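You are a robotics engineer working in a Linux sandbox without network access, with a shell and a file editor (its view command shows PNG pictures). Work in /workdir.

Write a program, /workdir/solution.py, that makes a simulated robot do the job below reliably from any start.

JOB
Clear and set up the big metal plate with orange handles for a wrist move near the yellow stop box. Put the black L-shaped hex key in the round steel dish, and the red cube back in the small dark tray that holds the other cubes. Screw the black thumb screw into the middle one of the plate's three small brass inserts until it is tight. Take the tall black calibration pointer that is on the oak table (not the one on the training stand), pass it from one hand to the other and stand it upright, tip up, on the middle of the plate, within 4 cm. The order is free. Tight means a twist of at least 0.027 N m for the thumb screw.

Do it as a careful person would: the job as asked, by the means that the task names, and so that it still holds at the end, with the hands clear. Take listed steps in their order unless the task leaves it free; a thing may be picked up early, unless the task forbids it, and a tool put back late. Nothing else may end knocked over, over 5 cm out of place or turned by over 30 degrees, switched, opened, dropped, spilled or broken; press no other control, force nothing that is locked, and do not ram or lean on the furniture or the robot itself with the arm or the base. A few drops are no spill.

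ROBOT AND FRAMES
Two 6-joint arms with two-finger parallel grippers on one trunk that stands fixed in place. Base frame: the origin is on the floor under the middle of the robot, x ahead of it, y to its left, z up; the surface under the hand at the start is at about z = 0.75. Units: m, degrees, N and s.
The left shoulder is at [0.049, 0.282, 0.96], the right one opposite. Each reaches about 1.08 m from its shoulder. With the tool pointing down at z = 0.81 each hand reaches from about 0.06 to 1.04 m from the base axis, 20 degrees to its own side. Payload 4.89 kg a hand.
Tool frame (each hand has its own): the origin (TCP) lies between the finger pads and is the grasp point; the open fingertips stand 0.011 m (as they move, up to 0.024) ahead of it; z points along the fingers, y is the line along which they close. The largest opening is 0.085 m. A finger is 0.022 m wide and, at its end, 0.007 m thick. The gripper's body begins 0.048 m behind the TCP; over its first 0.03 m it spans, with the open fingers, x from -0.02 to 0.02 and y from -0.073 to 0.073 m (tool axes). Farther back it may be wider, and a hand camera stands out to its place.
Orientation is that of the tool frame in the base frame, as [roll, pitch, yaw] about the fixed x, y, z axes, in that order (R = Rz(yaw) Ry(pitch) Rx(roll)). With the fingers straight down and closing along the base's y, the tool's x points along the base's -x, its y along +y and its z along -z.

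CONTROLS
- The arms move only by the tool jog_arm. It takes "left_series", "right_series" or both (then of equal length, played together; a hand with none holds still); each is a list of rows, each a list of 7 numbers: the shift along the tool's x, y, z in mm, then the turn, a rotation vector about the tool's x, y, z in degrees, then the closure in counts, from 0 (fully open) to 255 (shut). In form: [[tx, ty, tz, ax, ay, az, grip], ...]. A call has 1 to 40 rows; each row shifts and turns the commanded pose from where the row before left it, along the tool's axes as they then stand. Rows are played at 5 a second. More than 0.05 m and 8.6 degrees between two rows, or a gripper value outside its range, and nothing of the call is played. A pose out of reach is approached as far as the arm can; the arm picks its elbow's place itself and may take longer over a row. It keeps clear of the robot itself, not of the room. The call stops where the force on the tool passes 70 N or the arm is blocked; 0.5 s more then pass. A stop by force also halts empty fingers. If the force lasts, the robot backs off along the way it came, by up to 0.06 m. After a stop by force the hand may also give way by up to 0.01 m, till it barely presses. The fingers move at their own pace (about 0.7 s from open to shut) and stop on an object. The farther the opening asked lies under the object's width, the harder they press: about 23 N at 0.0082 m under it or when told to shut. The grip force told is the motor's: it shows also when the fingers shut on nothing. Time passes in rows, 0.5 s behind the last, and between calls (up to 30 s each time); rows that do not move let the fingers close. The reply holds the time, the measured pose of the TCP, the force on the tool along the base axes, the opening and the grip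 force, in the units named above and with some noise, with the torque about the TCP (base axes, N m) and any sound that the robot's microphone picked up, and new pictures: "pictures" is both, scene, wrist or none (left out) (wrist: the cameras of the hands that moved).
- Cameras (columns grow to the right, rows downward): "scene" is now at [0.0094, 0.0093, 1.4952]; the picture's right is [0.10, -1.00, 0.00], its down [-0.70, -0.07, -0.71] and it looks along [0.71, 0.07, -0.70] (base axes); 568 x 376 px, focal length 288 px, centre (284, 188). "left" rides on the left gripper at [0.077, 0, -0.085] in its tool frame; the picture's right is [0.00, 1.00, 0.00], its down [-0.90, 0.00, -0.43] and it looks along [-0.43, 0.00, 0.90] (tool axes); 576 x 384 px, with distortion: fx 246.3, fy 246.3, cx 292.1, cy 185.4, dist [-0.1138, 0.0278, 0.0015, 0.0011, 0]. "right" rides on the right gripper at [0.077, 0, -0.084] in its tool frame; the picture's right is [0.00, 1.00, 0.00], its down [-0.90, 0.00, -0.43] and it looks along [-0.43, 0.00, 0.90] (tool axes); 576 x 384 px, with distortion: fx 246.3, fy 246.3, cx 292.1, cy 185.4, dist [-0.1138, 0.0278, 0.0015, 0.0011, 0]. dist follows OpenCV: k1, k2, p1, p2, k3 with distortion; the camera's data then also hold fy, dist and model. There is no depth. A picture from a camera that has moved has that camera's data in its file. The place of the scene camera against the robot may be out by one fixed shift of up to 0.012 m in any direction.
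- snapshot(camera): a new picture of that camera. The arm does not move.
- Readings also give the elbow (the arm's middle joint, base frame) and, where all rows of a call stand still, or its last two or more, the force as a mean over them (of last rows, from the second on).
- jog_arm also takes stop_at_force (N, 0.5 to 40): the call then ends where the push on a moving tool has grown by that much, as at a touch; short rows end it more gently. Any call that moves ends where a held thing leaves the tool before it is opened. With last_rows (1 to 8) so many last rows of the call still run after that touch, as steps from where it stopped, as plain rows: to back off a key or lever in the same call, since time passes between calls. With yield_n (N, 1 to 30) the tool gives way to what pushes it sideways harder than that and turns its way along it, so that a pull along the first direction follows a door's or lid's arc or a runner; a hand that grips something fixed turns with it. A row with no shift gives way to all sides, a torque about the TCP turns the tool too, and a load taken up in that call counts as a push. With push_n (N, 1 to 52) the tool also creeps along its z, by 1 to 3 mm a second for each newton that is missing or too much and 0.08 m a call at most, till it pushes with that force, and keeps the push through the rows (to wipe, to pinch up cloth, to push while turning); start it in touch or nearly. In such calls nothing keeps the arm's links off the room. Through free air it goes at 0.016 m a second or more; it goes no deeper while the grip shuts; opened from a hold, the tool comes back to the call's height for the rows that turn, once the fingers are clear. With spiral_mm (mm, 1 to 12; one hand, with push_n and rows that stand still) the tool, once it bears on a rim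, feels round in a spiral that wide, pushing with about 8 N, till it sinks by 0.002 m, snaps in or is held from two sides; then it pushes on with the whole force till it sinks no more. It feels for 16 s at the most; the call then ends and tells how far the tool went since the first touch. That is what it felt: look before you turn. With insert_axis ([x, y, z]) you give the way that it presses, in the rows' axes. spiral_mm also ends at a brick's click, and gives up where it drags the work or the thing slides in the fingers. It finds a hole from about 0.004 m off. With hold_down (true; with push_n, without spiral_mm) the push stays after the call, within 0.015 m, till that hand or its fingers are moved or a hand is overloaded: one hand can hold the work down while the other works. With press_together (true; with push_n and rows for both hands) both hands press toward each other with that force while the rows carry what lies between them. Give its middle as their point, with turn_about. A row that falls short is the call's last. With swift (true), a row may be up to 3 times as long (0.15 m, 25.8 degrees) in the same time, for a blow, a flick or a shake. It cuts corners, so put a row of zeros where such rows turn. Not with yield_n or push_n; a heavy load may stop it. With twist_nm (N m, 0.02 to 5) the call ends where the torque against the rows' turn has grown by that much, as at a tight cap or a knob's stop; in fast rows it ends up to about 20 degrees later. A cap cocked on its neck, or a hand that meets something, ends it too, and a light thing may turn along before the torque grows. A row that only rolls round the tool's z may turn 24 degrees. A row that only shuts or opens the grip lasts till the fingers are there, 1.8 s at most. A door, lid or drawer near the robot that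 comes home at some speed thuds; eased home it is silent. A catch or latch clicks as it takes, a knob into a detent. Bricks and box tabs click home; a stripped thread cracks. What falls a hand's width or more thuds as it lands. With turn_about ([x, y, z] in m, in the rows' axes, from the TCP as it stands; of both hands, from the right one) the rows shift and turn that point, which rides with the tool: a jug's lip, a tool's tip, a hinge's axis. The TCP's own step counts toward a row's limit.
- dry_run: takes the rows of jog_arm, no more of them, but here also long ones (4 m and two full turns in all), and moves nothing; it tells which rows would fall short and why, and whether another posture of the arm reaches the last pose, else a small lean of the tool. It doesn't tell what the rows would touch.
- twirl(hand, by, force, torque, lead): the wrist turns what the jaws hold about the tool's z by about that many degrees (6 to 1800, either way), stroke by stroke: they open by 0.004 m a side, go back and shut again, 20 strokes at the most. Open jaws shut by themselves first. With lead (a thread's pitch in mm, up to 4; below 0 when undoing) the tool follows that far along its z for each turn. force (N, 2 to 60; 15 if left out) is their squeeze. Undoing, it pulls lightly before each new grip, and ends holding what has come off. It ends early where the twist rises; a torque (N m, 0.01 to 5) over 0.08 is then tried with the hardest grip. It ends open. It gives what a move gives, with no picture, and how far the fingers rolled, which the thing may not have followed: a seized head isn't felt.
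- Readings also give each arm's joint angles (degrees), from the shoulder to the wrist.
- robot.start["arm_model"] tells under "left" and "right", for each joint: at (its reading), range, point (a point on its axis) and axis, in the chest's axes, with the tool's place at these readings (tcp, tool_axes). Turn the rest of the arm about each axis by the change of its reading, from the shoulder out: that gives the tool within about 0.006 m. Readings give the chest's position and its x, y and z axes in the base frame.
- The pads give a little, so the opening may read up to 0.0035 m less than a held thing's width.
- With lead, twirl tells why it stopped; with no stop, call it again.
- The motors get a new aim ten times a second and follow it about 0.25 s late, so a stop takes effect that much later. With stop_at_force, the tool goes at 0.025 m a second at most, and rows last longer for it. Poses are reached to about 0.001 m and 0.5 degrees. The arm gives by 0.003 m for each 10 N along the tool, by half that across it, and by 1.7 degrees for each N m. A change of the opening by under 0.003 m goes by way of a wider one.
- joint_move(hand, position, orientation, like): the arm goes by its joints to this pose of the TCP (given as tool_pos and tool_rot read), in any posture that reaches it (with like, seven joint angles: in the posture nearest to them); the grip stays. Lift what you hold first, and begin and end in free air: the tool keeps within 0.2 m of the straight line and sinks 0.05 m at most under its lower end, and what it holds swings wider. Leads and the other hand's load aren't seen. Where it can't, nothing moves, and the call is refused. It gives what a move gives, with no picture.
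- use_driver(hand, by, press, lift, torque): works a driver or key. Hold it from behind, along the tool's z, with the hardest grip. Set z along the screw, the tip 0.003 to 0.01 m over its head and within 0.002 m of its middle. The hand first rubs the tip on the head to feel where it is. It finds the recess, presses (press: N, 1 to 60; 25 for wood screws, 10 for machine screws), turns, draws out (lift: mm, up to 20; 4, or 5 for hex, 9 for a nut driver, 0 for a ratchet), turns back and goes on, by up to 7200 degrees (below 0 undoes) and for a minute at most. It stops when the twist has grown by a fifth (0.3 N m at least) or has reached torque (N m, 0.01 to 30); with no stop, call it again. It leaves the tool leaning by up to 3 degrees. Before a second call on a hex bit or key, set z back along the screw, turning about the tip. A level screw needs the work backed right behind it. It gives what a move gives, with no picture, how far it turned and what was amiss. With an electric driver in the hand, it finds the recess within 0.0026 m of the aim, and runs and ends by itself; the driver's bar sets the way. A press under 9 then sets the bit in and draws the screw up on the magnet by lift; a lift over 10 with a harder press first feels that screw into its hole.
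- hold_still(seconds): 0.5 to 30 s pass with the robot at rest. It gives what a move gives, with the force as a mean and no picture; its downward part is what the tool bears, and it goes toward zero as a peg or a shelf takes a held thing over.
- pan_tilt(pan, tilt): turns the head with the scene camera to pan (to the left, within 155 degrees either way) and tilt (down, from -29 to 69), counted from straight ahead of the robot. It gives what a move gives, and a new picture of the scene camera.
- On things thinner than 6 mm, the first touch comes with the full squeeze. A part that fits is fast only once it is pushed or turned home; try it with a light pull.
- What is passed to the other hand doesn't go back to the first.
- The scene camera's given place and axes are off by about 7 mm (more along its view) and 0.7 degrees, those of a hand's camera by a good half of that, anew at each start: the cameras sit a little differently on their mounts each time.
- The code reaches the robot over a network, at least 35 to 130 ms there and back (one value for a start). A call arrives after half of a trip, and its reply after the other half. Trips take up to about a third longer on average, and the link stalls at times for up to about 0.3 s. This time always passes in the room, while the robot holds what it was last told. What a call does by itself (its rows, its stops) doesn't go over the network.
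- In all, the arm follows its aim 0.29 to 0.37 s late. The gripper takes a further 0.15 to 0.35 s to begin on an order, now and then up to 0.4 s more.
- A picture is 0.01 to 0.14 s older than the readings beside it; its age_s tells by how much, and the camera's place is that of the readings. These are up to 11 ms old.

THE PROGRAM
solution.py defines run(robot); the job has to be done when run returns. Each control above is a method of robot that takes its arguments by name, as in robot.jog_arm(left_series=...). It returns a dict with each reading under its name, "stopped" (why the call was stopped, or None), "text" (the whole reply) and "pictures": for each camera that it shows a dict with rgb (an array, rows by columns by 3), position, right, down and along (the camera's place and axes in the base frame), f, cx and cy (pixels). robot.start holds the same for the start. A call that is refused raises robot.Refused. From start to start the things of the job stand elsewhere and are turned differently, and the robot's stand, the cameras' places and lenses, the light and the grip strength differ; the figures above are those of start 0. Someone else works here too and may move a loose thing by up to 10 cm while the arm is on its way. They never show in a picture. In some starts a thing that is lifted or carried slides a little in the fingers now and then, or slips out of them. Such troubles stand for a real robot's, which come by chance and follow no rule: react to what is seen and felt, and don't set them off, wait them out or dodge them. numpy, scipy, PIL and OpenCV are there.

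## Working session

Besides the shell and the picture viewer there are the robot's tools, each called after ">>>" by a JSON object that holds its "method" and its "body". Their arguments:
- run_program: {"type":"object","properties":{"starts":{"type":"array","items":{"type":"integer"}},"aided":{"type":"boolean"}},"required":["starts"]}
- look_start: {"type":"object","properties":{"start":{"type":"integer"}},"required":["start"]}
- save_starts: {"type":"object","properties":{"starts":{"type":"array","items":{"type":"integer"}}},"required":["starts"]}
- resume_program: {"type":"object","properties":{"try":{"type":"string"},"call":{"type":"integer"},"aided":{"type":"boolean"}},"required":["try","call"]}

Start 0 reads:
t: 0.0
left_tool_pos: [0.5803, 0.2455, 1.1261]
left_tool_rot: [180.0, 0.0, 180.0]
left_force: [-0.1, -0.7, 0.1]
left_torque: [-0.01, -0.02, -0.01]
left_gripper_width: 0.085
left_finger_force: 0.1
left_joint angles: [4.4, 5.4, 0.0, 86.7, 92.2, 90.0, 4.4]
left_elbow: [0.0995, 0.4082, 1.3851]
right_tool_pos: [0.6243, -0.2724, 1.0965]
right_tool_rot: [-180.0, 0.0, 180.0]
right_force: [-0.4, -0.1, 0.2]
right_torque: [0.03, 0.02, 0.02]
right_gripper_width: 0.0851
right_finger_force: 0.1
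right_joint angles: [1.4, 10.5, 0.0, 85.2, 95.7, 90.0, 1.4]
right_elbow: [0.1376, -0.412, 1.3796]
chest position: [0.0001, -0.0001, 0.96]
chest axes: [[1.0, -0.0002, 0.0], [0.0002, 1.0, 0.0], [0.0, 0.0, 1.0]]
head pan, tilt: [5.6, 44.7]
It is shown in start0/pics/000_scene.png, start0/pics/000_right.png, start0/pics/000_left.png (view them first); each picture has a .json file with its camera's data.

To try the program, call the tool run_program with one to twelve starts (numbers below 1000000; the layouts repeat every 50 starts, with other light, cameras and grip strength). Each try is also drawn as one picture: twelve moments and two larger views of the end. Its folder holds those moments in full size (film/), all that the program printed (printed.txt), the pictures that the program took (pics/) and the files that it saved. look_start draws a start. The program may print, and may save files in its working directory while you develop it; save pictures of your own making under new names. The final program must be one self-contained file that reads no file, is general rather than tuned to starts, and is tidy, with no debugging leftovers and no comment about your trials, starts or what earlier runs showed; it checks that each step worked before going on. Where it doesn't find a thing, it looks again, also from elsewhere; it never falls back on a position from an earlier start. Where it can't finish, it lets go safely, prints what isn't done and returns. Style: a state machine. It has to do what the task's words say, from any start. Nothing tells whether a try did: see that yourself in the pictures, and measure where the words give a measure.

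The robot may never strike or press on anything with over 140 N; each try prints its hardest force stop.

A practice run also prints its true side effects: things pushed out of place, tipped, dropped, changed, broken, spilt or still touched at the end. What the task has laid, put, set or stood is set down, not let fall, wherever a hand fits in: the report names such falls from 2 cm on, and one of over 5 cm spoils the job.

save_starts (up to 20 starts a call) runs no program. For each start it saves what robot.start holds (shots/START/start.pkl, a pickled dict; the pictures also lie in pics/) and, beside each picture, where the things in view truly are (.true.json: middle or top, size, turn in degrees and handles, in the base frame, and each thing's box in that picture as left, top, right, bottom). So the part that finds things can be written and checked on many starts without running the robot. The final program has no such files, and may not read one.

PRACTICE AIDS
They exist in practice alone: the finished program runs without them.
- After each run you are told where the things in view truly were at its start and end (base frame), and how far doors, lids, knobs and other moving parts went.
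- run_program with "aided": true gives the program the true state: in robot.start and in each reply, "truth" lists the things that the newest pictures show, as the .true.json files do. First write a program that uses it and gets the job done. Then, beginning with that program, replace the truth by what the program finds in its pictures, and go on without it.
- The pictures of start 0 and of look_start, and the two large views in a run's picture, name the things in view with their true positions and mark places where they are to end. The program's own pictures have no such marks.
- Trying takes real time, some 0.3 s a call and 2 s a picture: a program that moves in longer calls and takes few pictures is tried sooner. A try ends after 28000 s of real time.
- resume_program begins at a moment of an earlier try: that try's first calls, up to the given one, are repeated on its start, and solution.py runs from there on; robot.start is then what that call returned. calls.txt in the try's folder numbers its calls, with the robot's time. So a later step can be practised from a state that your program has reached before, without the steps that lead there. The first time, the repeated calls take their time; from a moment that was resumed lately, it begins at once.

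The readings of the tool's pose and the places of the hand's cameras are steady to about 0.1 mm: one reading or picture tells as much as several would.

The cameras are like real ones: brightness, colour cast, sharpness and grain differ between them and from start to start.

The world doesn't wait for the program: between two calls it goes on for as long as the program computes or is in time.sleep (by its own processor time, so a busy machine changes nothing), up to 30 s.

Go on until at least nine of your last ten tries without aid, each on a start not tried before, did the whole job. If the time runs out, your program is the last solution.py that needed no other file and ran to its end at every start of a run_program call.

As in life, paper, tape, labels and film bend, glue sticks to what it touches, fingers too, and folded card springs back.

```bash
cd /workdir; ls -laR . | head -50; cat start0/pics/*.json; nproc; free -g; python3 -c "import cv2, numpy, scipy, sys; print(cv2.__version__, numpy.__version__, scipy.__version__, sys.version)"; pip list 2>/dev/null
```

```text
.:
total 16
drwxr-xr-x  4 agent agent 4096 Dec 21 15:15 .
drwxr-xr-x 22 root  root  4096 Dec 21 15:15 ..
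drwxr-xr-x  2 agent agent 4096 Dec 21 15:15 pics
drwxr-xr-x  3 agent agent 4096 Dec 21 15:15 start0

./pics:
total 8
drwxr-xr-x 2 agent agent 4096 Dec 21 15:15 .
drwxr-xr-x 4 agent agent 4096 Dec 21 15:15 ..

./start0:
total 12
drwxr-xr-x 3 agent agent 4096 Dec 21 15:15 .
drwxr-xr-x 4 agent agent 4096 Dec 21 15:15 ..
drwxr-xr-x 2 agent agent 4096 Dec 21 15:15 pics

./start0/pics:
total 912
drwxr-xr-x 2 agent agent   4096 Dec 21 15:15 .
drwxr-xr-x 3 agent agent   4096 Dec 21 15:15 ..
-rw-r--r-- 1 agent agent    275 Jan  1  1970 000_left.json
-rw-r--r-- 1 agent agent 287045 Jan  1  1970 000_left.png
-rw-r--r-- 1 agent agent    276 Jan  1  1970 000_right.json
-rw-r--r-- 1 agent agent 287517 Jan  1  1970 000_right.png
-rw-r--r-- 1 agent agent    198 Jan  1  1970 000_scene.json
-rw-r--r-- 1 agent agent 328769 Jan  1  1970 000_scene.png
{"position": [0.5038, 0.2459, 1.2107], "right": [0.0008, 1.0, -0.0004], "down": [0.9022, -0.0005, 0.4314], "along": [0.4314, -0.0007, -0.9022], "f": 246.3, "cx": 292.1, "cy": 185.4, "fy": 246.3, "dist": [-0.1138, 0.0278, 0.0015, 0.0011, 0], "model": "radial", "age_s": 0.037}{"position": [0.5471, -0.2735, 1.1809], "right": [0.0011, 1.0, -0.0002], "down": [0.9023, -0.0009, 0.4312], "along": [0.4312, -0.0005, -0.9023], "f": 246.3, "cx": 292.1, "cy": 185.4, "fy": 246.3, "dist": [-0.1138, 0.0278, 0.0015, 0.0011, 0], "model": "radial", "age_s": 0.049}{"position": [0.0094, 0.0093, 1.4952], "right": [0.0974, -0.9952, 0.0], "down": [-0.7006, -0.0686, -0.7103], "along": [0.7069, 0.0692, -0.7039], "f": 288.4, "cx": 284.0, "cy": 188.0, "age_s": 0.041}2
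               total        used        free      shared  buff/cache   available
Mem:               3           0           3           0           0           3
Swap:              0           0           0
4.12.0 2.3.5 1.16.1 3.13.15 (main, Aug  5 2026, 12:25:43) [GCC 15.3.0]
```

View /workdir/start0/pics/000_scene.png

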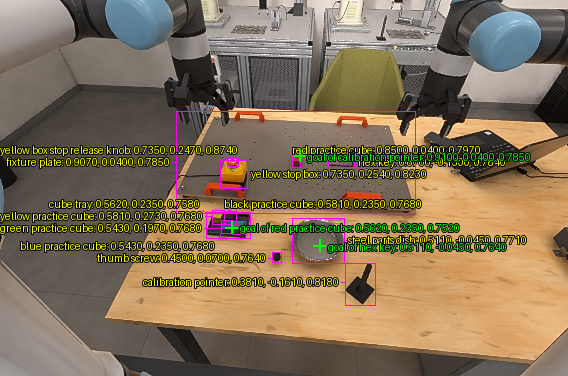

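View /workdir/start0/pics/000_left.png

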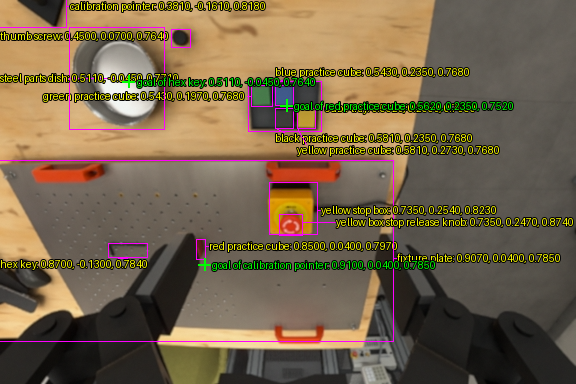

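View /workdir/start0/pics/000_right.png

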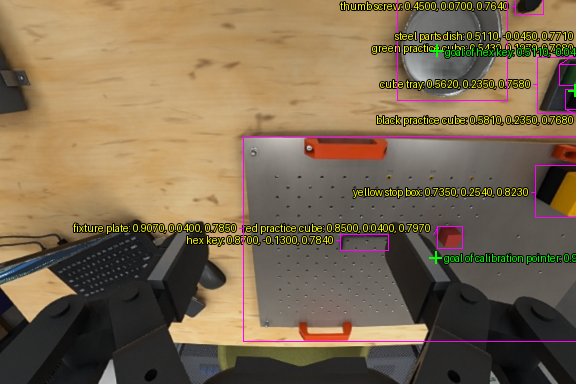

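>>> {"method": "save_starts", "body": {"starts": [0,1,2,3,4,5,6,7,8,9,10,11,12,13,14,15,16,17,18,19]}}

```text
shots/0: start.pkl, pics/000_scene.true.json, pics/000_right.true.json, pics/000_left.true.json
shots/1: start.pkl, pics/000_scene.true.json, pics/000_right.true.json, pics/000_left.true.json
shots/2: start.pkl, pics/000_scene.true.json, pics/000_right.true.json, pics/000_left.true.json
shots/3: start.pkl, pics/000_scene.true.json, pics/000_right.true.json, pics/000_left.true.json
shots/4: start.pkl, pics/000_scene.true.json, pics/000_right.true.json, pics/000_left.true.json
shots/5: start.pkl, pics/000_scene.true.json, pics/000_right.true.json, pics/000_left.true.json
shots/6: start.pkl, pics/000_scene.true.json, pics/000_right.true.json, pics/000_left.true.json
shots/7: start.pkl, pics/000_scene.true.json, pics/000_right.true.json, pics/000_left.true.json
shots/8: start.pkl, pics/000_scene.true.json, pics/000_right.true.json, pics/000_left.true.json
shots/9: start.pkl, pics/000_scene.true.json, pics/000_right.true.json, pics/000_left.true.json
shots/10: start.pkl, pics/000_scene.true.json, pics/000_right.true.json, pics/000_left.true.json
shots/11: start.pkl, pics/000_scene.true.json, pics/000_right.true.json, pics/000_left.true.json
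shots/12: start.pkl, pics/000_scene.true.json, pics/000_right.true.json, pics/000_left.true.json
shots/13: start.pkl, pics/000_scene.true.json, pics/000_right.true.json, pics/000_left.true.json
shots/14: start.pkl, pics/000_scene.true.json, pics/000_right.true.json, pics/000_left.true.json
shots/15: start.pkl, pics/000_scene.true.json, pics/000_right.true.json, pics/000_left.true.json
shots/16: start.pkl, pics/000_scene.true.json, pics/000_right.true.json, pics/000_left.true.json
shots/17: start.pkl, pics/000_scene.true.json, pics/000_right.true.json, pics/000_left.true.json
shots/18: start.pkl, pics/000_scene.true.json, pics/000_right.true.json, pics/000_left.true.json
shots/19: start.pkl, pics/000_scene.true.json, pics/000_right.true.json, pics/000_left.true.json
```

```bash
cd /workdir; ls shots/0 shots/0/pics; cat shots/0/pics/000_scene.true.json; echo; python3 -c "
import pickle
d=pickle.load(open('shots/0/start.pkl','rb'))
for k,v in d.items():
    if k=='pictures':
        for c,p in v.items(): print(c,{a:(b if a!='rgb' else b.shape) for a,b in p.items()})
    else: print(k,repr(v))
"
```

```text
shots/0:
pics
start.pkl

shots/0/pics:
000_left.json
000_left.png
000_left.true.json
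000_right.json
000_right.png
000_right.true.json
000_scene.json
000_scene.png
000_scene.true.json
{"time_s": 0.0, "things": [{"name": "hex key", "centre": [0.87, -0.13, 0.784], "size": [0.095, 0.036, 0.005], "yaw": -90.0, "tilt": 0, "foot_top_z": [0.782, 0.787], "handles": [[0.855, -0.121, 0.784]], "box": [328, 160, 354, 167]}, {"name": "parts dish", "top": [0.511, -0.045, 0.764], "size": [0.094, 0.094], "yaw": -87.0}, {"name": "red practice cube", "centre": [0.85, 0.04, 0.797], "size": [0.03, 0.03, 0.03], "yaw": -90.0, "tilt": 0, "foot_top_z": [0.782, 0.812], "box": [292, 156, 300, 167]}, {"name": "cube tray", "top": [0.562, 0.235, 0.752], "size": [0.116, 0.078], "yaw": -90.0}, {"name": "calibration pointer", "centre": [0.381, -0.161, 0.818], "size": [0.056, 0.056, 0.137], "yaw": -130.0, "tilt": 0, "foot_top_z": [0.75, 0.887], "box": [345, 263, 375, 305]}, {"name": "fixture plate", "centre": [0.907, 0.04, 0.785], "size": [0.796, 0.498, 0.071], "yaw": -90.0, "tilt": 0, "foot_top_z": [0.75, 0.821], "handles": [[0.67, 0.269, 0.817], [0.67, -0.189, 0.817], [1.144, 0.269, 0.817]], "box": [176, 111, 415, 213]}, {"name": "yellow box stop release knob", "centre": [0.735, 0.247, 0.874], "handles": [[0.735, 0.247, 0.874]], "moves": "turns", "axis": [0.0, 0.0, -1.0], "pivot": [0.735, 0.247, 0.85], "now": -0.0, "shut_open": [0.0, 40.0], "box": [227, 158, 238, 166]}, {"name": "yellow stop box", "centre": [0.735, 0.254, 0.823], "size": [0.089, 0.072, 0.081], "yaw": -90.0, "tilt": 0, "foot_top_z": [0.782, 0.863], "box": [220, 160, 247, 188]}, {"name": "black practice cube", "centre": [0.581, 0.235, 0.768], "size": [0.03, 0.03, 0.03], "yaw": -89.0, "tilt": 0, "foot_top_z": [0.753, 0.783], "box": [224, 211, 236, 224]}, {"name": "yellow practice cube", "centre": [0.581, 0.273, 0.768], "size":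 [0.03, 0.03, 0.03], "yaw": -91.0, "tilt": 0, "foot_top_z": [0.753, 0.783], "box": [212, 210, 224, 224]}, {"name": "blue practice cube", "centre": [0.543, 0.235, 0.768], "size": [0.03, 0.03, 0.03], "yaw": -90.0, "tilt": 0, "foot_top_z": [0.753, 0.783], "box": [221, 220, 233, 233]}, {"name": "green practice cube", "centre": [0.543, 0.197, 0.768], "size": [0.03, 0.03, 0.03], "yaw": -88.0, "tilt": 0, "foot_top_z": [0.753, 0.783], "box": [233, 221, 245, 234]}, {"name": "cube tray", "centre": [0.562, 0.235, 0.758], "size": [0.122, 0.084, 0.016], "yaw": -90.0, "tilt": 0, "foot_top_z": [0.75, 0.766], "box": [206, 212, 250, 238]}, {"name": "thumb screw", "centre": [0.45, 0.07, 0.764], "size": [0.024, 0.024, 0.029], "yaw": -90.0, "tilt": 0, "foot_top_z": [0.75, 0.779], "box": [272, 252, 281, 262]}, {"name": "steel parts dish", "centre": [0.511, -0.045, 0.771], "size": [0.15, 0.146, 0.042], "yaw": -87.0, "tilt": 0, "foot_top_z": [0.75, 0.792], "box": [292, 218, 344, 263]}]}
stopped None
text 't: 0.0\nleft_tool_pos: [0.5803, 0.2455, 1.1261]\nleft_tool_rot: [180.0, 0.0, 180.0]\nleft_force: [-0.1, -0.7, 0.1]\nleft_torque: [-0.01, -0.02, -0.01]\nleft_gripper_width: 0.085\nleft_finger_force: 0.1\nleft_joint angles: [4.4, 5.4, 0.0, 86.7, 92.2, 90.0, 4.4]\nleft_elbow: [0.0995, 0.4082, 1.3851]\nright_tool_pos: [0.6243, -0.2724, 1.0965]\nright_tool_rot: [-180.0, 0.0, 180.0]\nright_force: [-0.4, -0.1, 0.2]\nright_torque: [0.03, 0.02, 0.02]\nright_gripper_width: 0.0851\nright_finger_force: 0.1\nright_joint angles: [1.4, 10.5, 0.0, 85.2, 95.7, 90.0, 1.4]\nright_elbow: [0.1376, -0.412, 1.3796]\nchest position: [0.0001, -0.0001, 0.96]\nchest axes: [[1.0, -0.0002, 0.0], [0.0002, 1.0, 0.0], [0.0, 0.0, 1.0]]\nhead pan, tilt: [5.6, 44.7]'
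t 0.0
left_tool_pos [0.5803, 0.2455, 1.1261]
left_tool_rot [180.0, 0.0, 180.0]
left_force [-0.1, -0.7, 0.1]
left_torque [-0.01, -0.02, -0.01]
left_gripper_width 0.085
left_finger_force 0.1
left_joint angles [4.4, 5.4, 0.0, 86.7, 92.2, 90.0, 4.4]
left_elbow [0.0995, 0.4082, 1.3851]
right_tool_pos [0.6243, -0.2724, 1.0965]
right_tool_rot [-180.0, 0.0, 180.0]
right_force [-0.4, -0.1, 0.2]
right_torque [0.03, 0.02, 0.02]
right_gripper_width 0.0851
right_finger_force 0.1
right_joint angles [1.4, 10.5, 0.0, 85.2, 95.7, 90.0, 1.4]
right_elbow [0.1376, -0.412, 1.3796]
chest position [0.0001, -0.0001, 0.96]
chest axes [[1.0, -0.0002, 0.0], [0.0002, 1.0, 0.0], [0.0, 0.0, 1.0]]
head pan, tilt [5.6, 44.7]
scene {'position': array([0.0094, 0.0093, 1.4952]), 'right': array([ 0.0974, -0.9952,  0.    ]), 'down': array([-0.7006, -0.0686, -0.7103]), 'along': array([ 0.7069,  0.0692, -0.7039]), 'f': 288.4, 'cx': 284.0, 'cy': 188.0, 'age_s': 0.041, 'rgb': (376, 568, 3)}
right {'position': array([ 0.5471, -0.2735,  1.1809]), 'right': array([ 1.1e-03,  1.0e+00, -2.0e-04]), 'down': array([ 9.023e-01, -9.000e-04,  4.312e-01]), 'along': array([ 4.312e-01, -5.000e-04, -9.023e-01]), 'f': 246.3, 'cx': 292.1, 'cy': 185.4, 'fy': 246.3, 'dist': array([-0.1138,  0.0278,  0.0015,  0.0011,  0.    ]), 'model': 'radial', 'age_s': 0.049, 'rgb': (384, 576, 3)}
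left {'position': array([0.5038, 0.2459, 1.2107]), 'right': array([ 8.e-04,  1.e+00, -4.e-04]), 'down': array([ 9.022e-01, -5.000e-04,  4.314e-01]), 'along': array([ 4.314e-01, -7.000e-04, -9.022e-01]), 'f': 246.3, 'cx': 292.1, 'cy': 185.4, 'fy': 246.3, 'dist': array([-0.1138,  0.0278,  0.0015,  0.0011,  0.    ]), 'model': 'radial', 'age_s': 0.037, 'rgb': (384, 576, 3)}
arm_model {'left': {'at': [4.4, 5.45, 0.0, 86.71, 92.17, 89.98, 4.4], 'range': [[-170.0, 170.0], [-95.0, 112.0], [0.0, 0.0], [2.0, 164.0], [-66.0, 273.0], [-170.0, 170.0], [-175.0, 175.0]], 'point': [[0.06, 0.42, 0.0], [0.0494, 0.2824, 0.0], [0.0494, 0.2824, 0.0], [0.0997, 0.4099, 0.4231], [0.4903, 0.3799, 0.4083], [0.4805, 0.2533, 0.4083], [0.5802, 0.2456, 0.3083]], 'axis': [[0.0, 0.0, -1.0], [0.0766, 0.9971, 0.0], [0.0, 0.0, 0.0], [0.0766, 0.9971, 0.0], [-0.0766, -0.9971, 0.0], [0.9971, -0.0766, 0.0002], [-0.0002, 0.0003, 1.0]], 'slides': [False, False, False, False, False, False, False], 'tcp': [0.5803, 0.2455, 0.1663], 'tool_axes': [[-1.0, 0.0, -0.0002], [0.0, 1.0, -0.0003], [0.0002, -0.0003, -1.0]]}, 'right': {'at': [1.38, 10.53, 0.0, 85.22, 95.75, 90.0, 1.39], 'range': [[-170.0, 170.0], [-95.0, 112.0], [0.0, 0.0], [2.0, 164.0], [-66.0, 273.0], [-170.0, 170.0], [-175.0, 175.0]], 'point': [[0.06, -0.42, 0.0], [0.0567, -0.282, 0.0], [0.0567, -0.282, 0.0], [0.1375, -0.4111, 0.4178], [0.5274, -0.4018, 0.3786], [0.5243, -0.2748, 0.3786], [0.6243, -0.2724, 0.2786]], 'axis': [[0.0, 0.0, 1.0], [-0.024, 0.9997, 0.0], [0.0, 0.0, 0.0], [-0.024, 0.9997, 0.0], [0.024, -0.9997, 0.0], [-0.9997, -0.024, 0.0], [0.0, -0.0001, -1.0]], 'slides': [False, False, False, False, False, False, False], 'tcp': [0.6243, -0.2724, 0.1365], 'tool_axes': [[-1.0, 0.0002, 0.0], [0.0002, 1.0, -0.0001], [0.0, -0.0001, -1.0]]}}
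```

```bash
cd /workdir; mkdir -p dev; cat > dev/mosaic.py <<'E'
import sys, cv2, numpy as np
def mosaic(paths, out, cols=3, scale=1.0):
    ims=[cv2.imread(p) if isinstance(p,str) else p for p in paths]
    ims=[cv2.resize(i,None,fx=scale,fy=scale,interpolation=cv2.INTER_CUBIC) if scale!=1 else i for i in ims]
    h=max(i.shape[0] for i in ims); w=max(i.shape[1] for i in ims)
    rows=(len(ims)+cols-1)//cols
    M=np.zeros((rows*h,cols*w,3),np.uint8)
    for k,i in enumerate(ims):
        r,c=divmod(k,cols); M[r*h:r*h+i.shape[0],c*w:c*w+i.shape[1]]=i
    cv2.imwrite(out,M)
if __name__=='__main__':
    mosaic(sys.argv[4:],sys.argv[1],int(sys.argv[2]),float(sys.argv[3]))
E
python3 dev/mosaic.py dev/m.png 3 1 $(for i in 0 1 2 3 4 5 6 7 8; do echo shots/$i/pics/000_scene.png; done)
```

```text
(no output)
```

View /workdir/dev/m.png

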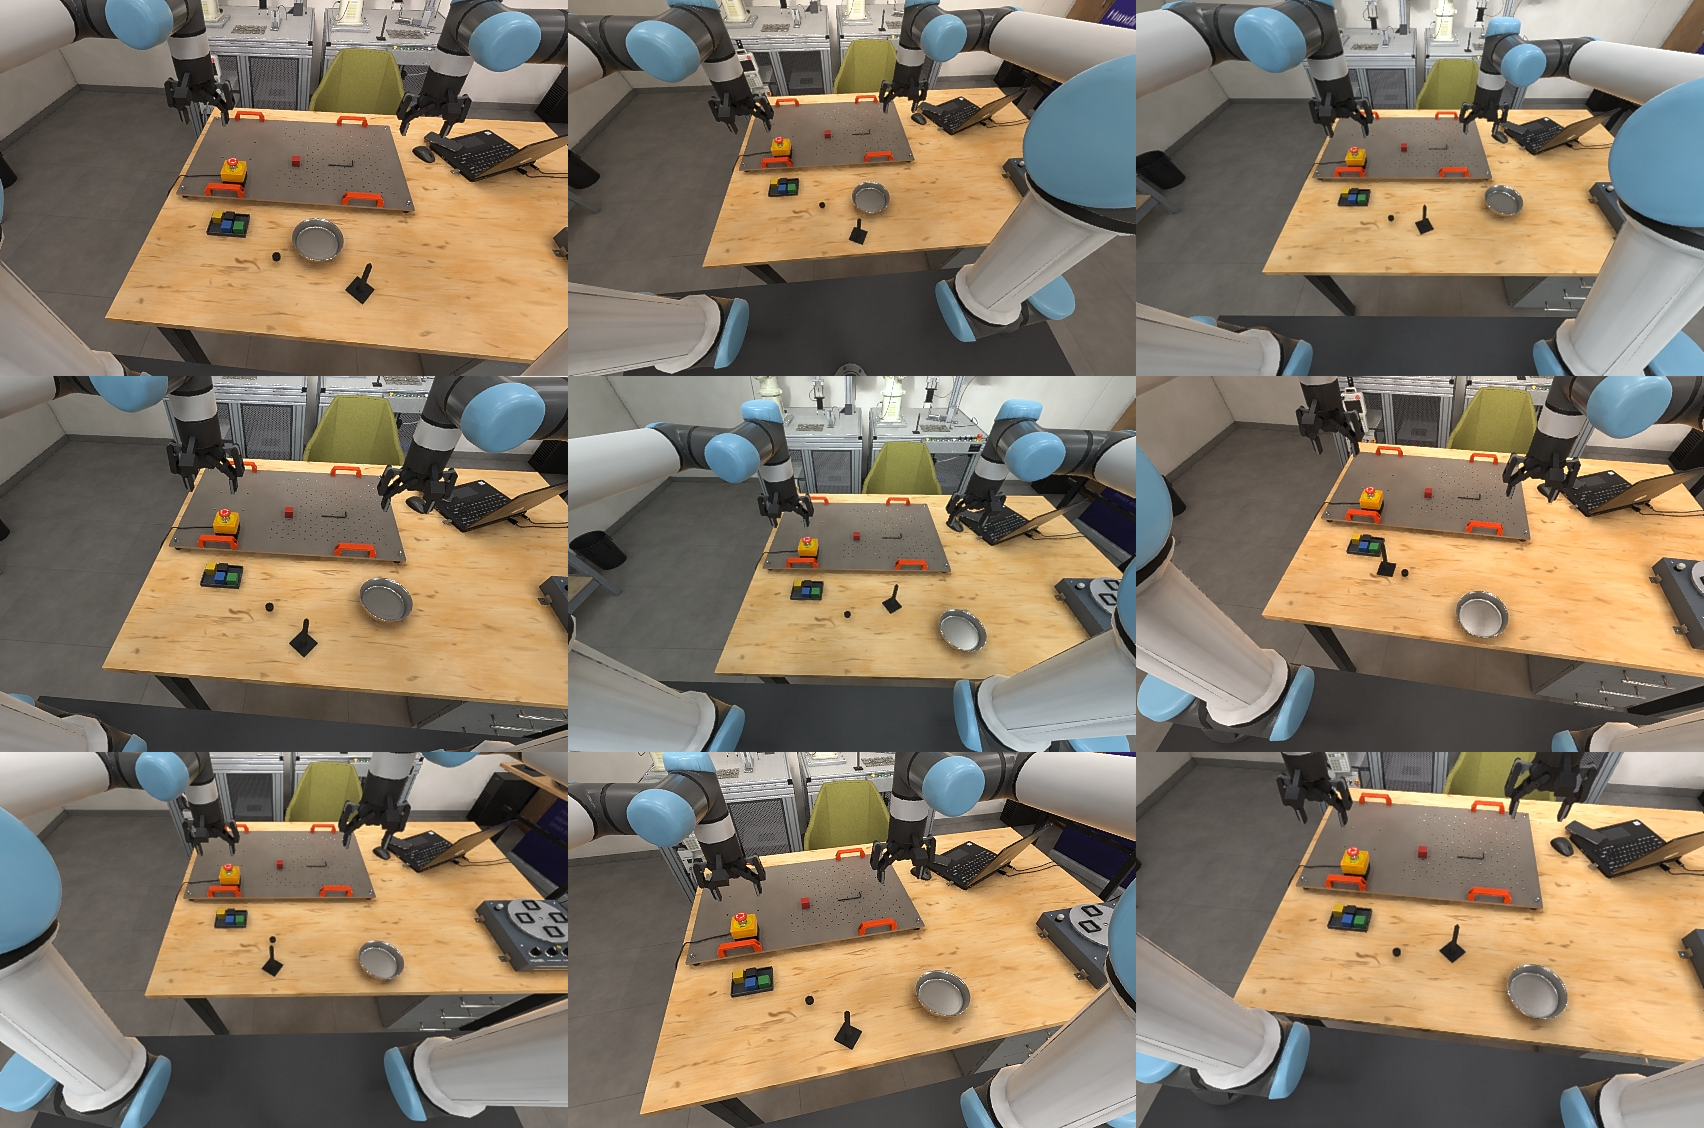

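```bash
cd /workdir; cat > dev/tab.py <<'E'
import json,pickle,sys,numpy as np
def truth(s):
    T={}
    for c in ['scene','left','right']:
        for t in json.load(open(f'shots/{s}/pics/000_{c}.true.json'))['things']:
            T[t['name']+('' if 'centre' in t else '_top')]=t
    return T
if __name__=='__main__':
  for name in ['fixture plate','hex key','red practice cube','cube tray','thumb screw','steel parts dish','calibration pointer','yellow stop box']:
    print(name)
    for s in range(20):
        T=truth(s); t=T.get(name)
        P=T['fixture plate']; a=np.radians(P['yaw']+90); d=np.array(t['centre'][:2])-P['centre'][:2]
        loc=np.array([[np.cos(a),np.sin(a)],[-np.sin(a),np.cos(a)]])@d
        print('  ',s,t['centre'],t['size'],t['yaw'],t['foot_top_z'],'local',loc.round(3),round(t['yaw']-P['yaw']))
  names=set()
  for s in range(20):
    names|=set(truth(s))
    d=pickle.load(open(f'shots/{s}/start.pkl','rb'))
    print(s,d['left_tool_pos'],d['right_tool_pos'],d['left_tool_rot'],d['chest position'],d['head pan, tilt'],[ (c,p['f'],p['rgb'].shape[:2]) for c,p in d['pictures'].items()], d['pictures']['scene']['position'])
  print(names)
E
python3 dev/tab.py
```

```text
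fixture plate
   0 [0.907, 0.04, 0.785] [0.796, 0.498, 0.071] -90.0 [0.75, 0.821] local [0. 0.] 0
   1 [0.907, 0.04, 0.785] [0.796, 0.498, 0.071] -90.0 [0.75, 0.821] local [0. 0.] 0
   2 [0.957, 0.09, 0.785] [0.796, 0.498, 0.071] -90.0 [0.75, 0.821] local [0. 0.] 0
   3 [0.907, 0.04, 0.785] [0.796, 0.498, 0.071] -90.0 [0.75, 0.821] local [0. 0.] 0
   4 [0.857, -0.01, 0.785] [0.796, 0.498, 0.071] -90.0 [0.75, 0.821] local [0. 0.] 0
   5 [0.957, 0.09, 0.785] [0.796, 0.498, 0.071] -90.0 [0.75, 0.821] local [0. 0.] 0
   6 [0.957, -0.01, 0.785] [0.796, 0.498, 0.071] -90.0 [0.75, 0.821] local [0. 0.] 0
   7 [0.907, -0.01, 0.785] [0.796, 0.498, 0.071] -90.0 [0.75, 0.821] local [0. 0.] 0
   8 [0.857, 0.09, 0.785] [0.796, 0.498, 0.071] -90.0 [0.75, 0.821] local [0. 0.] 0
   9 [0.907, 0.04, 0.785] [0.796, 0.498, 0.071] -90.0 [0.75, 0.821] local [0. 0.] 0
   10 [0.907, 0.09, 0.785] [0.796, 0.498, 0.071] -90.0 [0.75, 0.821] local [0. 0.] 0
   11 [0.857, 0.04, 0.785] [0.796, 0.498, 0.071] -90.0 [0.75, 0.821] local [0. 0.] 0
   12 [0.957, 0.04, 0.785] [0.796, 0.498, 0.071] -90.0 [0.75, 0.821] local [0. 0.] 0
   13 [0.907, 0.09, 0.785] [0.796, 0.498, 0.071] -90.0 [0.75, 0.821] local [0. 0.] 0
   14 [0.907, 0.09, 0.785] [0.796, 0.498, 0.071] -90.0 [0.75, 0.821] local [0. 0.] 0
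   15 [0.907, -0.01, 0.785] [0.796, 0.498, 0.071] -90.0 [0.75, 0.821] local [0. 0.] 0
   16 [0.957, -0.01, 0.785] [0.796, 0.498, 0.071] -90.0 [0.75, 0.821] local [0. 0.] 0
   17 [0.907, 0.04, 0.785] [0.796, 0.498, 0.071] -90.0 [0.75, 0.821] local [0. 0.] 0
   18 [0.957, 0.04, 0.785] [0.796, 0.498, 0.071] -90.0 [0.75, 0.821] local [0. 0.] 0
   19 [0.957, 0.04, 0.785] [0.796, 0.498, 0.071] -90.0 [0.75, 0.821] local [0. 0.] 0
hex key
   0 [0.87, -0.13, 0.784] [0.095, 0.036, 0.005] -90.0 [0.782, 0.787] local [-0.037 -0.17 ] 0
   1 [0.87, -0.13, 0.784] [0.095, 0.036, 0.005] -90.0 [0.782, 0.787] local [-0.037 -0.17 ] 0
   2 [0.92, -0.08, 0.784] [0.095, 0.036, 0.005] -90.0 [0.782, 0.787] local [-0.037 -0.17 ] 0
   3 [0.87, -0.13, 0.784] [0.095, 0.036, 0.005] -90.0 [0.782, 0.787] local [-0.037 -0.17 ] 0
   4 [0.82, -0.18, 0.784] [0.095, 0.036, 0.005] -90.0 [0.782, 0.787] local [-0.037 -0.17 ] 0
   5 [0.92, -0.08, 0.784] [0.095, 0.036, 0.005] -90.0 [0.782, 0.787] local [-0.037 -0.17 ] 0
   6 [0.92, -0.18, 0.784] [0.095, 0.036, 0.005] -90.0 [0.782, 0.787] local [-0.037 -0.17 ] 0
   7 [0.87, -0.18, 0.784] [0.095, 0.036, 0.005] -90.0 [0.782, 0.787] local [-0.037 -0.17 ] 0
   8 [0.82, -0.08, 0.784] [0.095, 0.036, 0.005] -90.0 [0.782, 0.787] local [-0.037 -0.17 ] 0
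   9 [0.87, -0.13, 0.784] [0.095, 0.036, 0.005] -90.0 [0.782, 0.787] local [-0.037 -0.17 ] 0
   10 [0.87, -0.08, 0.784] [0.095, 0.036, 0.005] -90.0 [0.782, 0.787] local [-0.037 -0.17 ] 0
   11 [0.82, -0.13, 0.784] [0.095, 0.036, 0.005] -90.0 [0.782, 0.787] local [-0.037 -0.17 ] 0
   12 [0.92, -0.13, 0.784] [0.095, 0.036, 0.005] -90.0 [0.782, 0.787] local [-0.037 -0.17 ] 0
   13 [0.87, -0.08, 0.784] [0.095, 0.036, 0.005] -90.0 [0.782, 0.787] local [-0.037 -0.17 ] 0
   14 [0.87, -0.08, 0.784] [0.095, 0.036, 0.005] -90.0 [0.782, 0.787] local [-0.037 -0.17 ] 0
   15 [0.87, -0.18, 0.784] [0.095, 0.036, 0.005] -90.0 [0.782, 0.787] local [-0.037 -0.17 ] 0
   16 [0.92, -0.18, 0.784] [0.095, 0.036, 0.005] -90.0 [0.782, 0.787] local [-0.037 -0.17 ] 0
   17 [0.87, -0.13, 0.784] [0.095, 0.036, 0.005] -90.0 [0.782, 0.787] local [-0.037 -0.17 ] 0
   18 [0.92, -0.13, 0.784] [0.095, 0.036, 0.005] -90.0 [0.782, 0.787] local [-0.037 -0.17 ] 0
   19 [0.92, -0.13, 0.784] [0.095, 0.036, 0.005] -90.0 [0.782, 0.787] local [-0.037 -0.17 ] 0
red practice cube
   0 [0.85, 0.04, 0.797] [0.03, 0.03, 0.03] -90.0 [0.782, 0.812] local [-0.057  0.   ] 0
   1 [0.85, 0.04, 0.797] [0.03, 0.03, 0.03] -90.0 [0.782, 0.812] local [-0.057  0.   ] 0
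   2 [0.9, 0.09, 0.797] [0.03, 0.03, 0.03] -90.0 [0.782, 0.812] local [-0.057  0.   ] 0
   3 [0.85, 0.04, 0.797] [0.03, 0.03, 0.03] -90.0 [0.782, 0.812] local [-0.057  0.   ] 0
   4 [0.8, -0.01, 0.797] [0.03, 0.03, 0.03] -90.0 [0.782, 0.812] local [-0.057  0.   ] 0
   5 [0.9, 0.09, 0.797] [0.03, 0.03, 0.03] -90.0 [0.782, 0.812] local [-0.057  0.   ] 0
   6 [0.9, -0.01, 0.797] [0.03, 0.03, 0.03] -90.0 [0.782, 0.812] local [-0.057  0.   ] 0
   7 [0.85, -0.01, 0.797] [0.03, 0.03, 0.03] -90.0 [0.782, 0.812] local [-0.057  0.   ] 0
   8 [0.8, 0.09, 0.797] [0.03, 0.03, 0.03] -90.0 [0.782, 0.812] local [-0.057  0.   ] 0
   9 [0.85, 0.04, 0.797] [0.03, 0.03, 0.03] -90.0 [0.782, 0.812] local [-0.057  0.   ] 0
   10 [0.85, 0.09, 0.797] [0.03, 0.03, 0.03] -90.0 [0.782, 0.812] local [-0.057  0.   ] 0
   11 [0.8, 0.04, 0.797] [0.03, 0.03, 0.03] -90.0 [0.782, 0.812] local [-0.057  0.   ] 0
   12 [0.9, 0.04, 0.797] [0.03, 0.03, 0.03] -90.0 [0.782, 0.812] local [-0.057  0.   ] 0
   13 [0.85, 0.09, 0.797] [0.03, 0.03, 0.03] -90.0 [0.782, 0.812] local [-0.057  0.   ] 0
   14 [0.85, 0.09, 0.797] [0.03, 0.03, 0.03] -90.0 [0.782, 0.812] local [-0.057  0.   ] 0
   15 [0.85, -0.01, 0.797] [0.03, 0.03, 0.03] -90.0 [0.782, 0.812] local [-0.057  0.   ] 0
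   16 [0.9, -0.01, 0.797] [0.03, 0.03, 0.03] -90.0 [0.782, 0.812] local [-0.057  0.   ] 0
   17 [0.85, 0.04, 0.797] [0.03, 0.03, 0.03] -90.0 [0.782, 0.812] local [-0.057  0.   ] 0
   18 [0.9, 0.04, 0.797] [0.03, 0.03, 0.03] -90.0 [0.782, 0.812] local [-0.057  0.   ] 0
   19 [0.9, 0.04, 0.797] [0.03, 0.03, 0.03] -90.0 [0.782, 0.812] local [-0.057  0.   ] 0
cube tray
   0 [0.562, 0.235, 0.758] [0.122, 0.084, 0.016] -90.0 [0.75, 0.766] local [-0.345  0.195] 0
   1 [0.562, 0.235, 0.758] [0.122, 0.084, 0.016] -90.0 [0.75, 0.766] local [-0.345  0.195] 0
   2 [0.612, 0.285, 0.758] [0.122, 0.084, 0.016] -90.0 [0.75, 0.766] local [-0.345  0.195] 0
   3 [0.562, 0.235, 0.758] [0.122, 0.084, 0.016] -90.0 [0.75, 0.766] local [-0.345  0.195] 0
   4 [0.512, 0.185, 0.758] [0.122, 0.084, 0.016] -90.0 [0.75, 0.766] local [-0.345  0.195] 0
   5 [0.612, 0.285, 0.758] [0.122, 0.084, 0.016] -90.0 [0.75, 0.766] local [-0.345  0.195] 0
   6 [0.612, 0.185, 0.758] [0.122, 0.084, 0.016] -90.0 [0.75, 0.766] local [-0.345  0.195] 0
   7 [0.562, 0.185, 0.758] [0.122, 0.084, 0.016] -90.0 [0.75, 0.766] local [-0.345  0.195] 0
   8 [0.512, 0.285, 0.758] [0.122, 0.084, 0.016] -90.0 [0.75, 0.766] local [-0.345  0.195] 0
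   9 [0.562, 0.235, 0.758] [0.122, 0.084, 0.016] -90.0 [0.75, 0.766] local [-0.345  0.195] 0
   10 [0.562, 0.285, 0.758] [0.122, 0.084, 0.016] -90.0 [0.75, 0.766] local [-0.345  0.195] 0
   11 [0.512, 0.235, 0.758] [0.122, 0.084, 0.016] -90.0 [0.75, 0.766] local [-0.345  0.195] 0
   12 [0.612, 0.235, 0.758] [0.122, 0.084, 0.016] -90.0 [0.75, 0.766] local [-0.345  0.195] 0
   13 [0.562, 0.285, 0.758] [0.122, 0.084, 0.016] -90.0 [0.75, 0.766] local [-0.345  0.195] 0
   14 [0.562, 0.285, 0.758] [0.122, 0.084, 0.016] -90.0 [0.75, 0.766] local [-0.345  0.195] 0
   15 [0.562, 0.185, 0.758] [0.122, 0.084, 0.016] -90.0 [0.75, 0.766] local [-0.345  0.195] 0
   16 [0.612, 0.185, 0.758] [0.122, 0.084, 0.016] -90.0 [0.75, 0.766] local [-0.345  0.195] 0
   17 [0.562, 0.235, 0.758] [0.122, 0.084, 0.016] -90.0 [0.75, 0.766] local [-0.345  0.195] 0
   18 [0.612, 0.235, 0.758] [0.122, 0.084, 0.016] -90.0 [0.75, 0.766] local [-0.345  0.195] 0
   19 [0.612, 0.235, 0.758] [0.122, 0.084, 0.016] -90.0 [0.75, 0.766] local [-0.345  0.195] 0
thumb screw
   0 [0.45, 0.07, 0.764] [0.024, 0.024, 0.029] -90.0 [0.75, 0.779] local [-0.457  0.03 ] 0
   1 [0.45, 0.07, 0.764] [0.024, 0.024, 0.029] -90.0 [0.75, 0.779] local [-0.457  0.03 ] 0
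   2 [0.5, 0.12, 0.764] [0.024, 0.024, 0.029] -90.0 [0.75, 0.779] local [-0.457  0.03 ] 0
   3 [0.45, 0.07, 0.764] [0.024, 0.024, 0.029] -90.0 [0.75, 0.779] local [-0.457  0.03 ] 0
   4 [0.4, 0.02, 0.764] [0.024, 0.024, 0.029] -90.0 [0.75, 0.779] local [-0.457  0.03 ] 0
   5 [0.5, 0.12, 0.764] [0.024, 0.024, 0.029] -90.0 [0.75, 0.779] local [-0.457  0.03 ] 0
   6 [0.5, 0.02, 0.764] [0.024, 0.024, 0.029] -90.0 [0.75, 0.779] local [-0.457  0.03 ] 0
   7 [0.45, 0.02, 0.764] [0.024, 0.024, 0.029] -90.0 [0.75, 0.779] local [-0.457  0.03 ] 0
   8 [0.4, 0.12, 0.764] [0.024, 0.024, 0.029] -90.0 [0.75, 0.779] local [-0.457  0.03 ] 0
   9 [0.45, 0.07, 0.764] [0.024, 0.024, 0.029] -90.0 [0.75, 0.779] local [-0.457  0.03 ] 0
   10 [0.45, 0.12, 0.764] [0.024, 0.024, 0.029] -90.0 [0.75, 0.779] local [-0.457  0.03 ] 0
   11 [0.4, 0.07, 0.764] [0.024, 0.024, 0.029] -90.0 [0.75, 0.779] local [-0.457  0.03 ] 0
   12 [0.5, 0.07, 0.764] [0.024, 0.024, 0.029] -90.0 [0.75, 0.779] local [-0.457  0.03 ] 0
   13 [0.45, 0.12, 0.764] [0.024, 0.024, 0.029] -90.0 [0.75, 0.779] local [-0.457  0.03 ] 0
   14 [0.45, 0.12, 0.764] [0.024, 0.024, 0.029] -90.0 [0.75, 0.779] local [-0.457  0.03 ] 0
   15 [0.45, 0.02, 0.764] [0.024, 0.024, 0.029] -90.0 [0.75, 0.779] local [-0.457  0.03 ] 0
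   16 [0.5, 0.02, 0.764] [0.024, 0.024, 0.029] -90.0 [0.75, 0.779] local [-0.457  0.03 ] 0Traceback (most recent call last):
  File "/workdir/dev/tab.py", line 13, in <module>
    P=T['fixture plate']; a=np.radians(P['yaw']+90); d=np.array(t['centre'][:2])-P['centre'][:2]
                                                                ~^^^^^^^^^^
TypeError: 'NoneType' object is not subscriptable
```

```bash
cd /workdir; cat > dev/tab.py <<'E'
import json,pickle,sys,numpy as np
def truth(s):
    T={}
    for c in ['scene','left','right']:
        for t in json.load(open(f'shots/{s}/pics/000_{c}.true.json'))['things']:
            T[t['name']+('' if 'centre' in t else '_top')]=t
    return T
if __name__=='__main__':
  names=set()
  for s in range(int(sys.argv[1]),int(sys.argv[2])):
    T=truth(s); names|=set(T)
    P=T['fixture plate']
    def loc(n):
        if n not in T: return None
        t=T[n]; return (np.array(t['centre'][:2])-P['centre'][:2]).round(3).tolist(), round(t['yaw'])
    d=pickle.load(open(f'shots/{s}/start.pkl','rb'))
    print(s,P['centre'][:2],'dish',loc('steel parts dish'),'ptr',loc('calibration pointer'),'scr',loc('thumb screw'),'head',d['head pan, tilt'],[p['f'] for c,p in d['pictures'].items()],d['left_tool_pos'],d['right_tool_pos'])
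  print(names)
E
python3 dev/tab.py 0 20;python3 dev/mosaic.py dev/m.png 3 1 $(for i in 9 10 11 12 13 14 15 16 17; do echo shots/$i/pics/000_scene.png; done)
```

```text
0 [0.907, 0.04] dish ([-0.396, -0.085], -87) ptr ([-0.526, -0.201], -130) scr ([-0.457, 0.03], -90) head [5.6, 44.7] [288.4, 246.3, 246.3] [0.5803, 0.2455, 1.1261] [0.6243, -0.2724, 1.0965]
1 [0.907, 0.04] dish ([-0.444, -0.165], -84) ptr ([-0.59, -0.101], -116) scr ([-0.457, 0.03], -90) head [-5.0, 53.3] [211.7, 246.3, 246.3] [0.5093, 0.2338, 1.1072] [0.6061, -0.2197, 1.0818]
2 [0.957, 0.09] dish ([-0.378, -0.413], 34) ptr ([-0.481, -0.097], 24) scr ([-0.457, 0.03], -90) head [0.8, 47.9] [221.4, 246.3, 246.3] [0.5234, 0.2002, 1.1367] [0.654, -0.189, 1.0579]
3 [0.907, 0.04] dish ([-0.412, -0.303], -34) ptr ([-0.552, -0.072], -41) scr ([-0.457, 0.03], -90) head [4.6, 49.5] [282.0, 246.3, 246.3] [0.5266, 0.1923, 1.1179] [0.5464, -0.2377, 1.0772]
4 [0.857, -0.01] dish ([-0.514, -0.358], -25) ptr ([-0.403, -0.138], 32) scr ([-0.457, 0.03], -90) head [2.1, 48.1] [221.1, 246.3, 246.3] [0.5276, 0.1887, 1.0782] [0.5506, -0.341, 1.0762]
5 [0.957, 0.09] dish ([-0.581, -0.219], -46) ptr ([-0.437, 0.098], 87) scr ([-0.457, 0.03], -90) head [7.6, 51.6] [263.1, 246.3, 246.3] [0.5858, 0.2894, 1.1377] [0.529, -0.1851, 1.0958]
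6 [0.957, -0.01] dish ([-0.554, -0.337], 61) ptr ([-0.56, 0.03], -125) scr ([-0.457, 0.03], -90) head [-1.7, 54.3] [237.8, 246.3, 246.3] [0.6186, 0.1796, 1.0554] [0.5175, -0.2157, 1.1463]
7 [0.907, -0.01] dish ([-0.521, -0.342], -4) ptr ([-0.575, -0.058], -130) scr ([-0.457, 0.03], -90) head [-12.3, 47.2] [287.7, 246.3, 246.3] [0.6043, 0.1425, 1.0573] [0.5482, -0.2458, 1.0859]
8 [0.857, 0.09] dish ([-0.538, -0.346], 179) ptr ([-0.425, -0.128], 138) scr ([-0.457, 0.03], -90) head [6.9, 56.4] [289.2, 246.3, 246.3] [0.5491, 0.2934, 1.0764] [0.5364, -0.163, 1.1361]
9 [0.907, 0.04] dish ([-0.416, -0.252], 119) ptr ([-0.612, -0.165], 21) scr ([-0.457, 0.03], -90) head [-6.0, 55.3] [290.7, 246.3, 246.3] [0.5264, 0.1923, 1.1168] [0.6682, -0.2647, 1.0678]
10 [0.907, 0.09] dish ([-0.552, -0.333], 105) ptr ([-0.555, 0.015], 13) scr ([-0.457, 0.03], -90) head [3.6, 53.7] [258.9, 246.3, 246.3] [0.6478, 0.328, 1.1143] [0.5316, -0.1767, 1.0415]
11 [0.857, 0.04] dish None ptr ([-0.389, -0.068], -18) scr ([-0.457, 0.03], -90) head [-4.7, 54.8] [225.9, 246.3, 246.3] [0.5907, 0.2235, 1.1354] [0.5242, -0.1983, 1.1235]
12 [0.957, 0.04] dish ([-0.477, -0.405], 31) ptr ([-0.512, -0.031], -69) scr ([-0.457, 0.03], -90) head [-6.2, 52.4] [287.9, 246.3, 246.3] [0.6663, 0.2933, 1.0926] [0.5286, -0.1862, 1.1253]
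13 [0.907, 0.09] dish ([-0.419, -0.362], 148) ptr ([-0.491, -0.04], -23) scr ([-0.457, 0.03], -90) head [0.1, 54.8] [227.4, 246.3, 246.3] [0.5421, 0.3307, 1.0825] [0.5791, -0.2351, 1.1271]
14 [0.907, 0.09] dish ([-0.537, -0.274], -38) ptr ([-0.535, -0.005], 55) scr ([-0.457, 0.03], -90) head [-0.7, 51.2] [214.5, 246.3, 246.3] [0.6541, 0.3857, 1.109] [0.5415, -0.1442, 1.1029]
15 [0.907, -0.01] dish ([-0.565, -0.32], 152) ptr ([-0.556, -0.147], 119) scr ([-0.457, 0.03], -90) head [-13.0, 43.5] [248.2, 246.3, 246.3] [0.5484, 0.1162, 1.0504] [0.5973, -0.3792, 1.0601]
16 [0.957, -0.01] dish ([-0.435, -0.463], 12) ptr ([-0.553, -0.001], -129) scr ([-0.457, 0.03], -90) head [-4.7, 51.5] [287.2, 246.3, 246.3] [0.5406, 0.1487, 1.1334] [0.491, -0.27, 1.0628]
17 [0.907, 0.04] dish None ptr ([-0.475, 0.117], 78) scr None head [5.9, 53.0] [221.1, 246.3, 246.3] [0.6132, 0.2775, 1.141] [0.5402, -0.249, 1.1456]
18 [0.957, 0.04] dish ([-0.443, -0.378], 178) ptr ([-0.62, -0.026], -96) scr ([-0.457, 0.03], -90) head [7.0, 42.7] [231.5, 246.3, 246.3] [0.5952, 0.2632, 1.0649] [0.5576, -0.233, 1.0991]
19 [0.957, 0.04] dish ([-0.446, -0.413], 118) ptr ([-0.547, -0.233], 31) scr ([-0.457, 0.03], -90) head [5.4, 52.8] [265.2, 246.3, 246.3] [0.5377, 0.1587, 1.0559] [0.5211, -0.2062, 1.1206]
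{'green practice cube', 'steel parts dish', 'red practice cube', 'fixture plate', 'blue practice cube', 'yellow stop box', 'calibration pointer', 'cube tray', 'black practice cube', 'thumb screw', 'hex key', 'cube tray_top', 'yellow box stop button', 'yellow box stop release knob', 'parts dish_top', 'yellow practice cube'}
```

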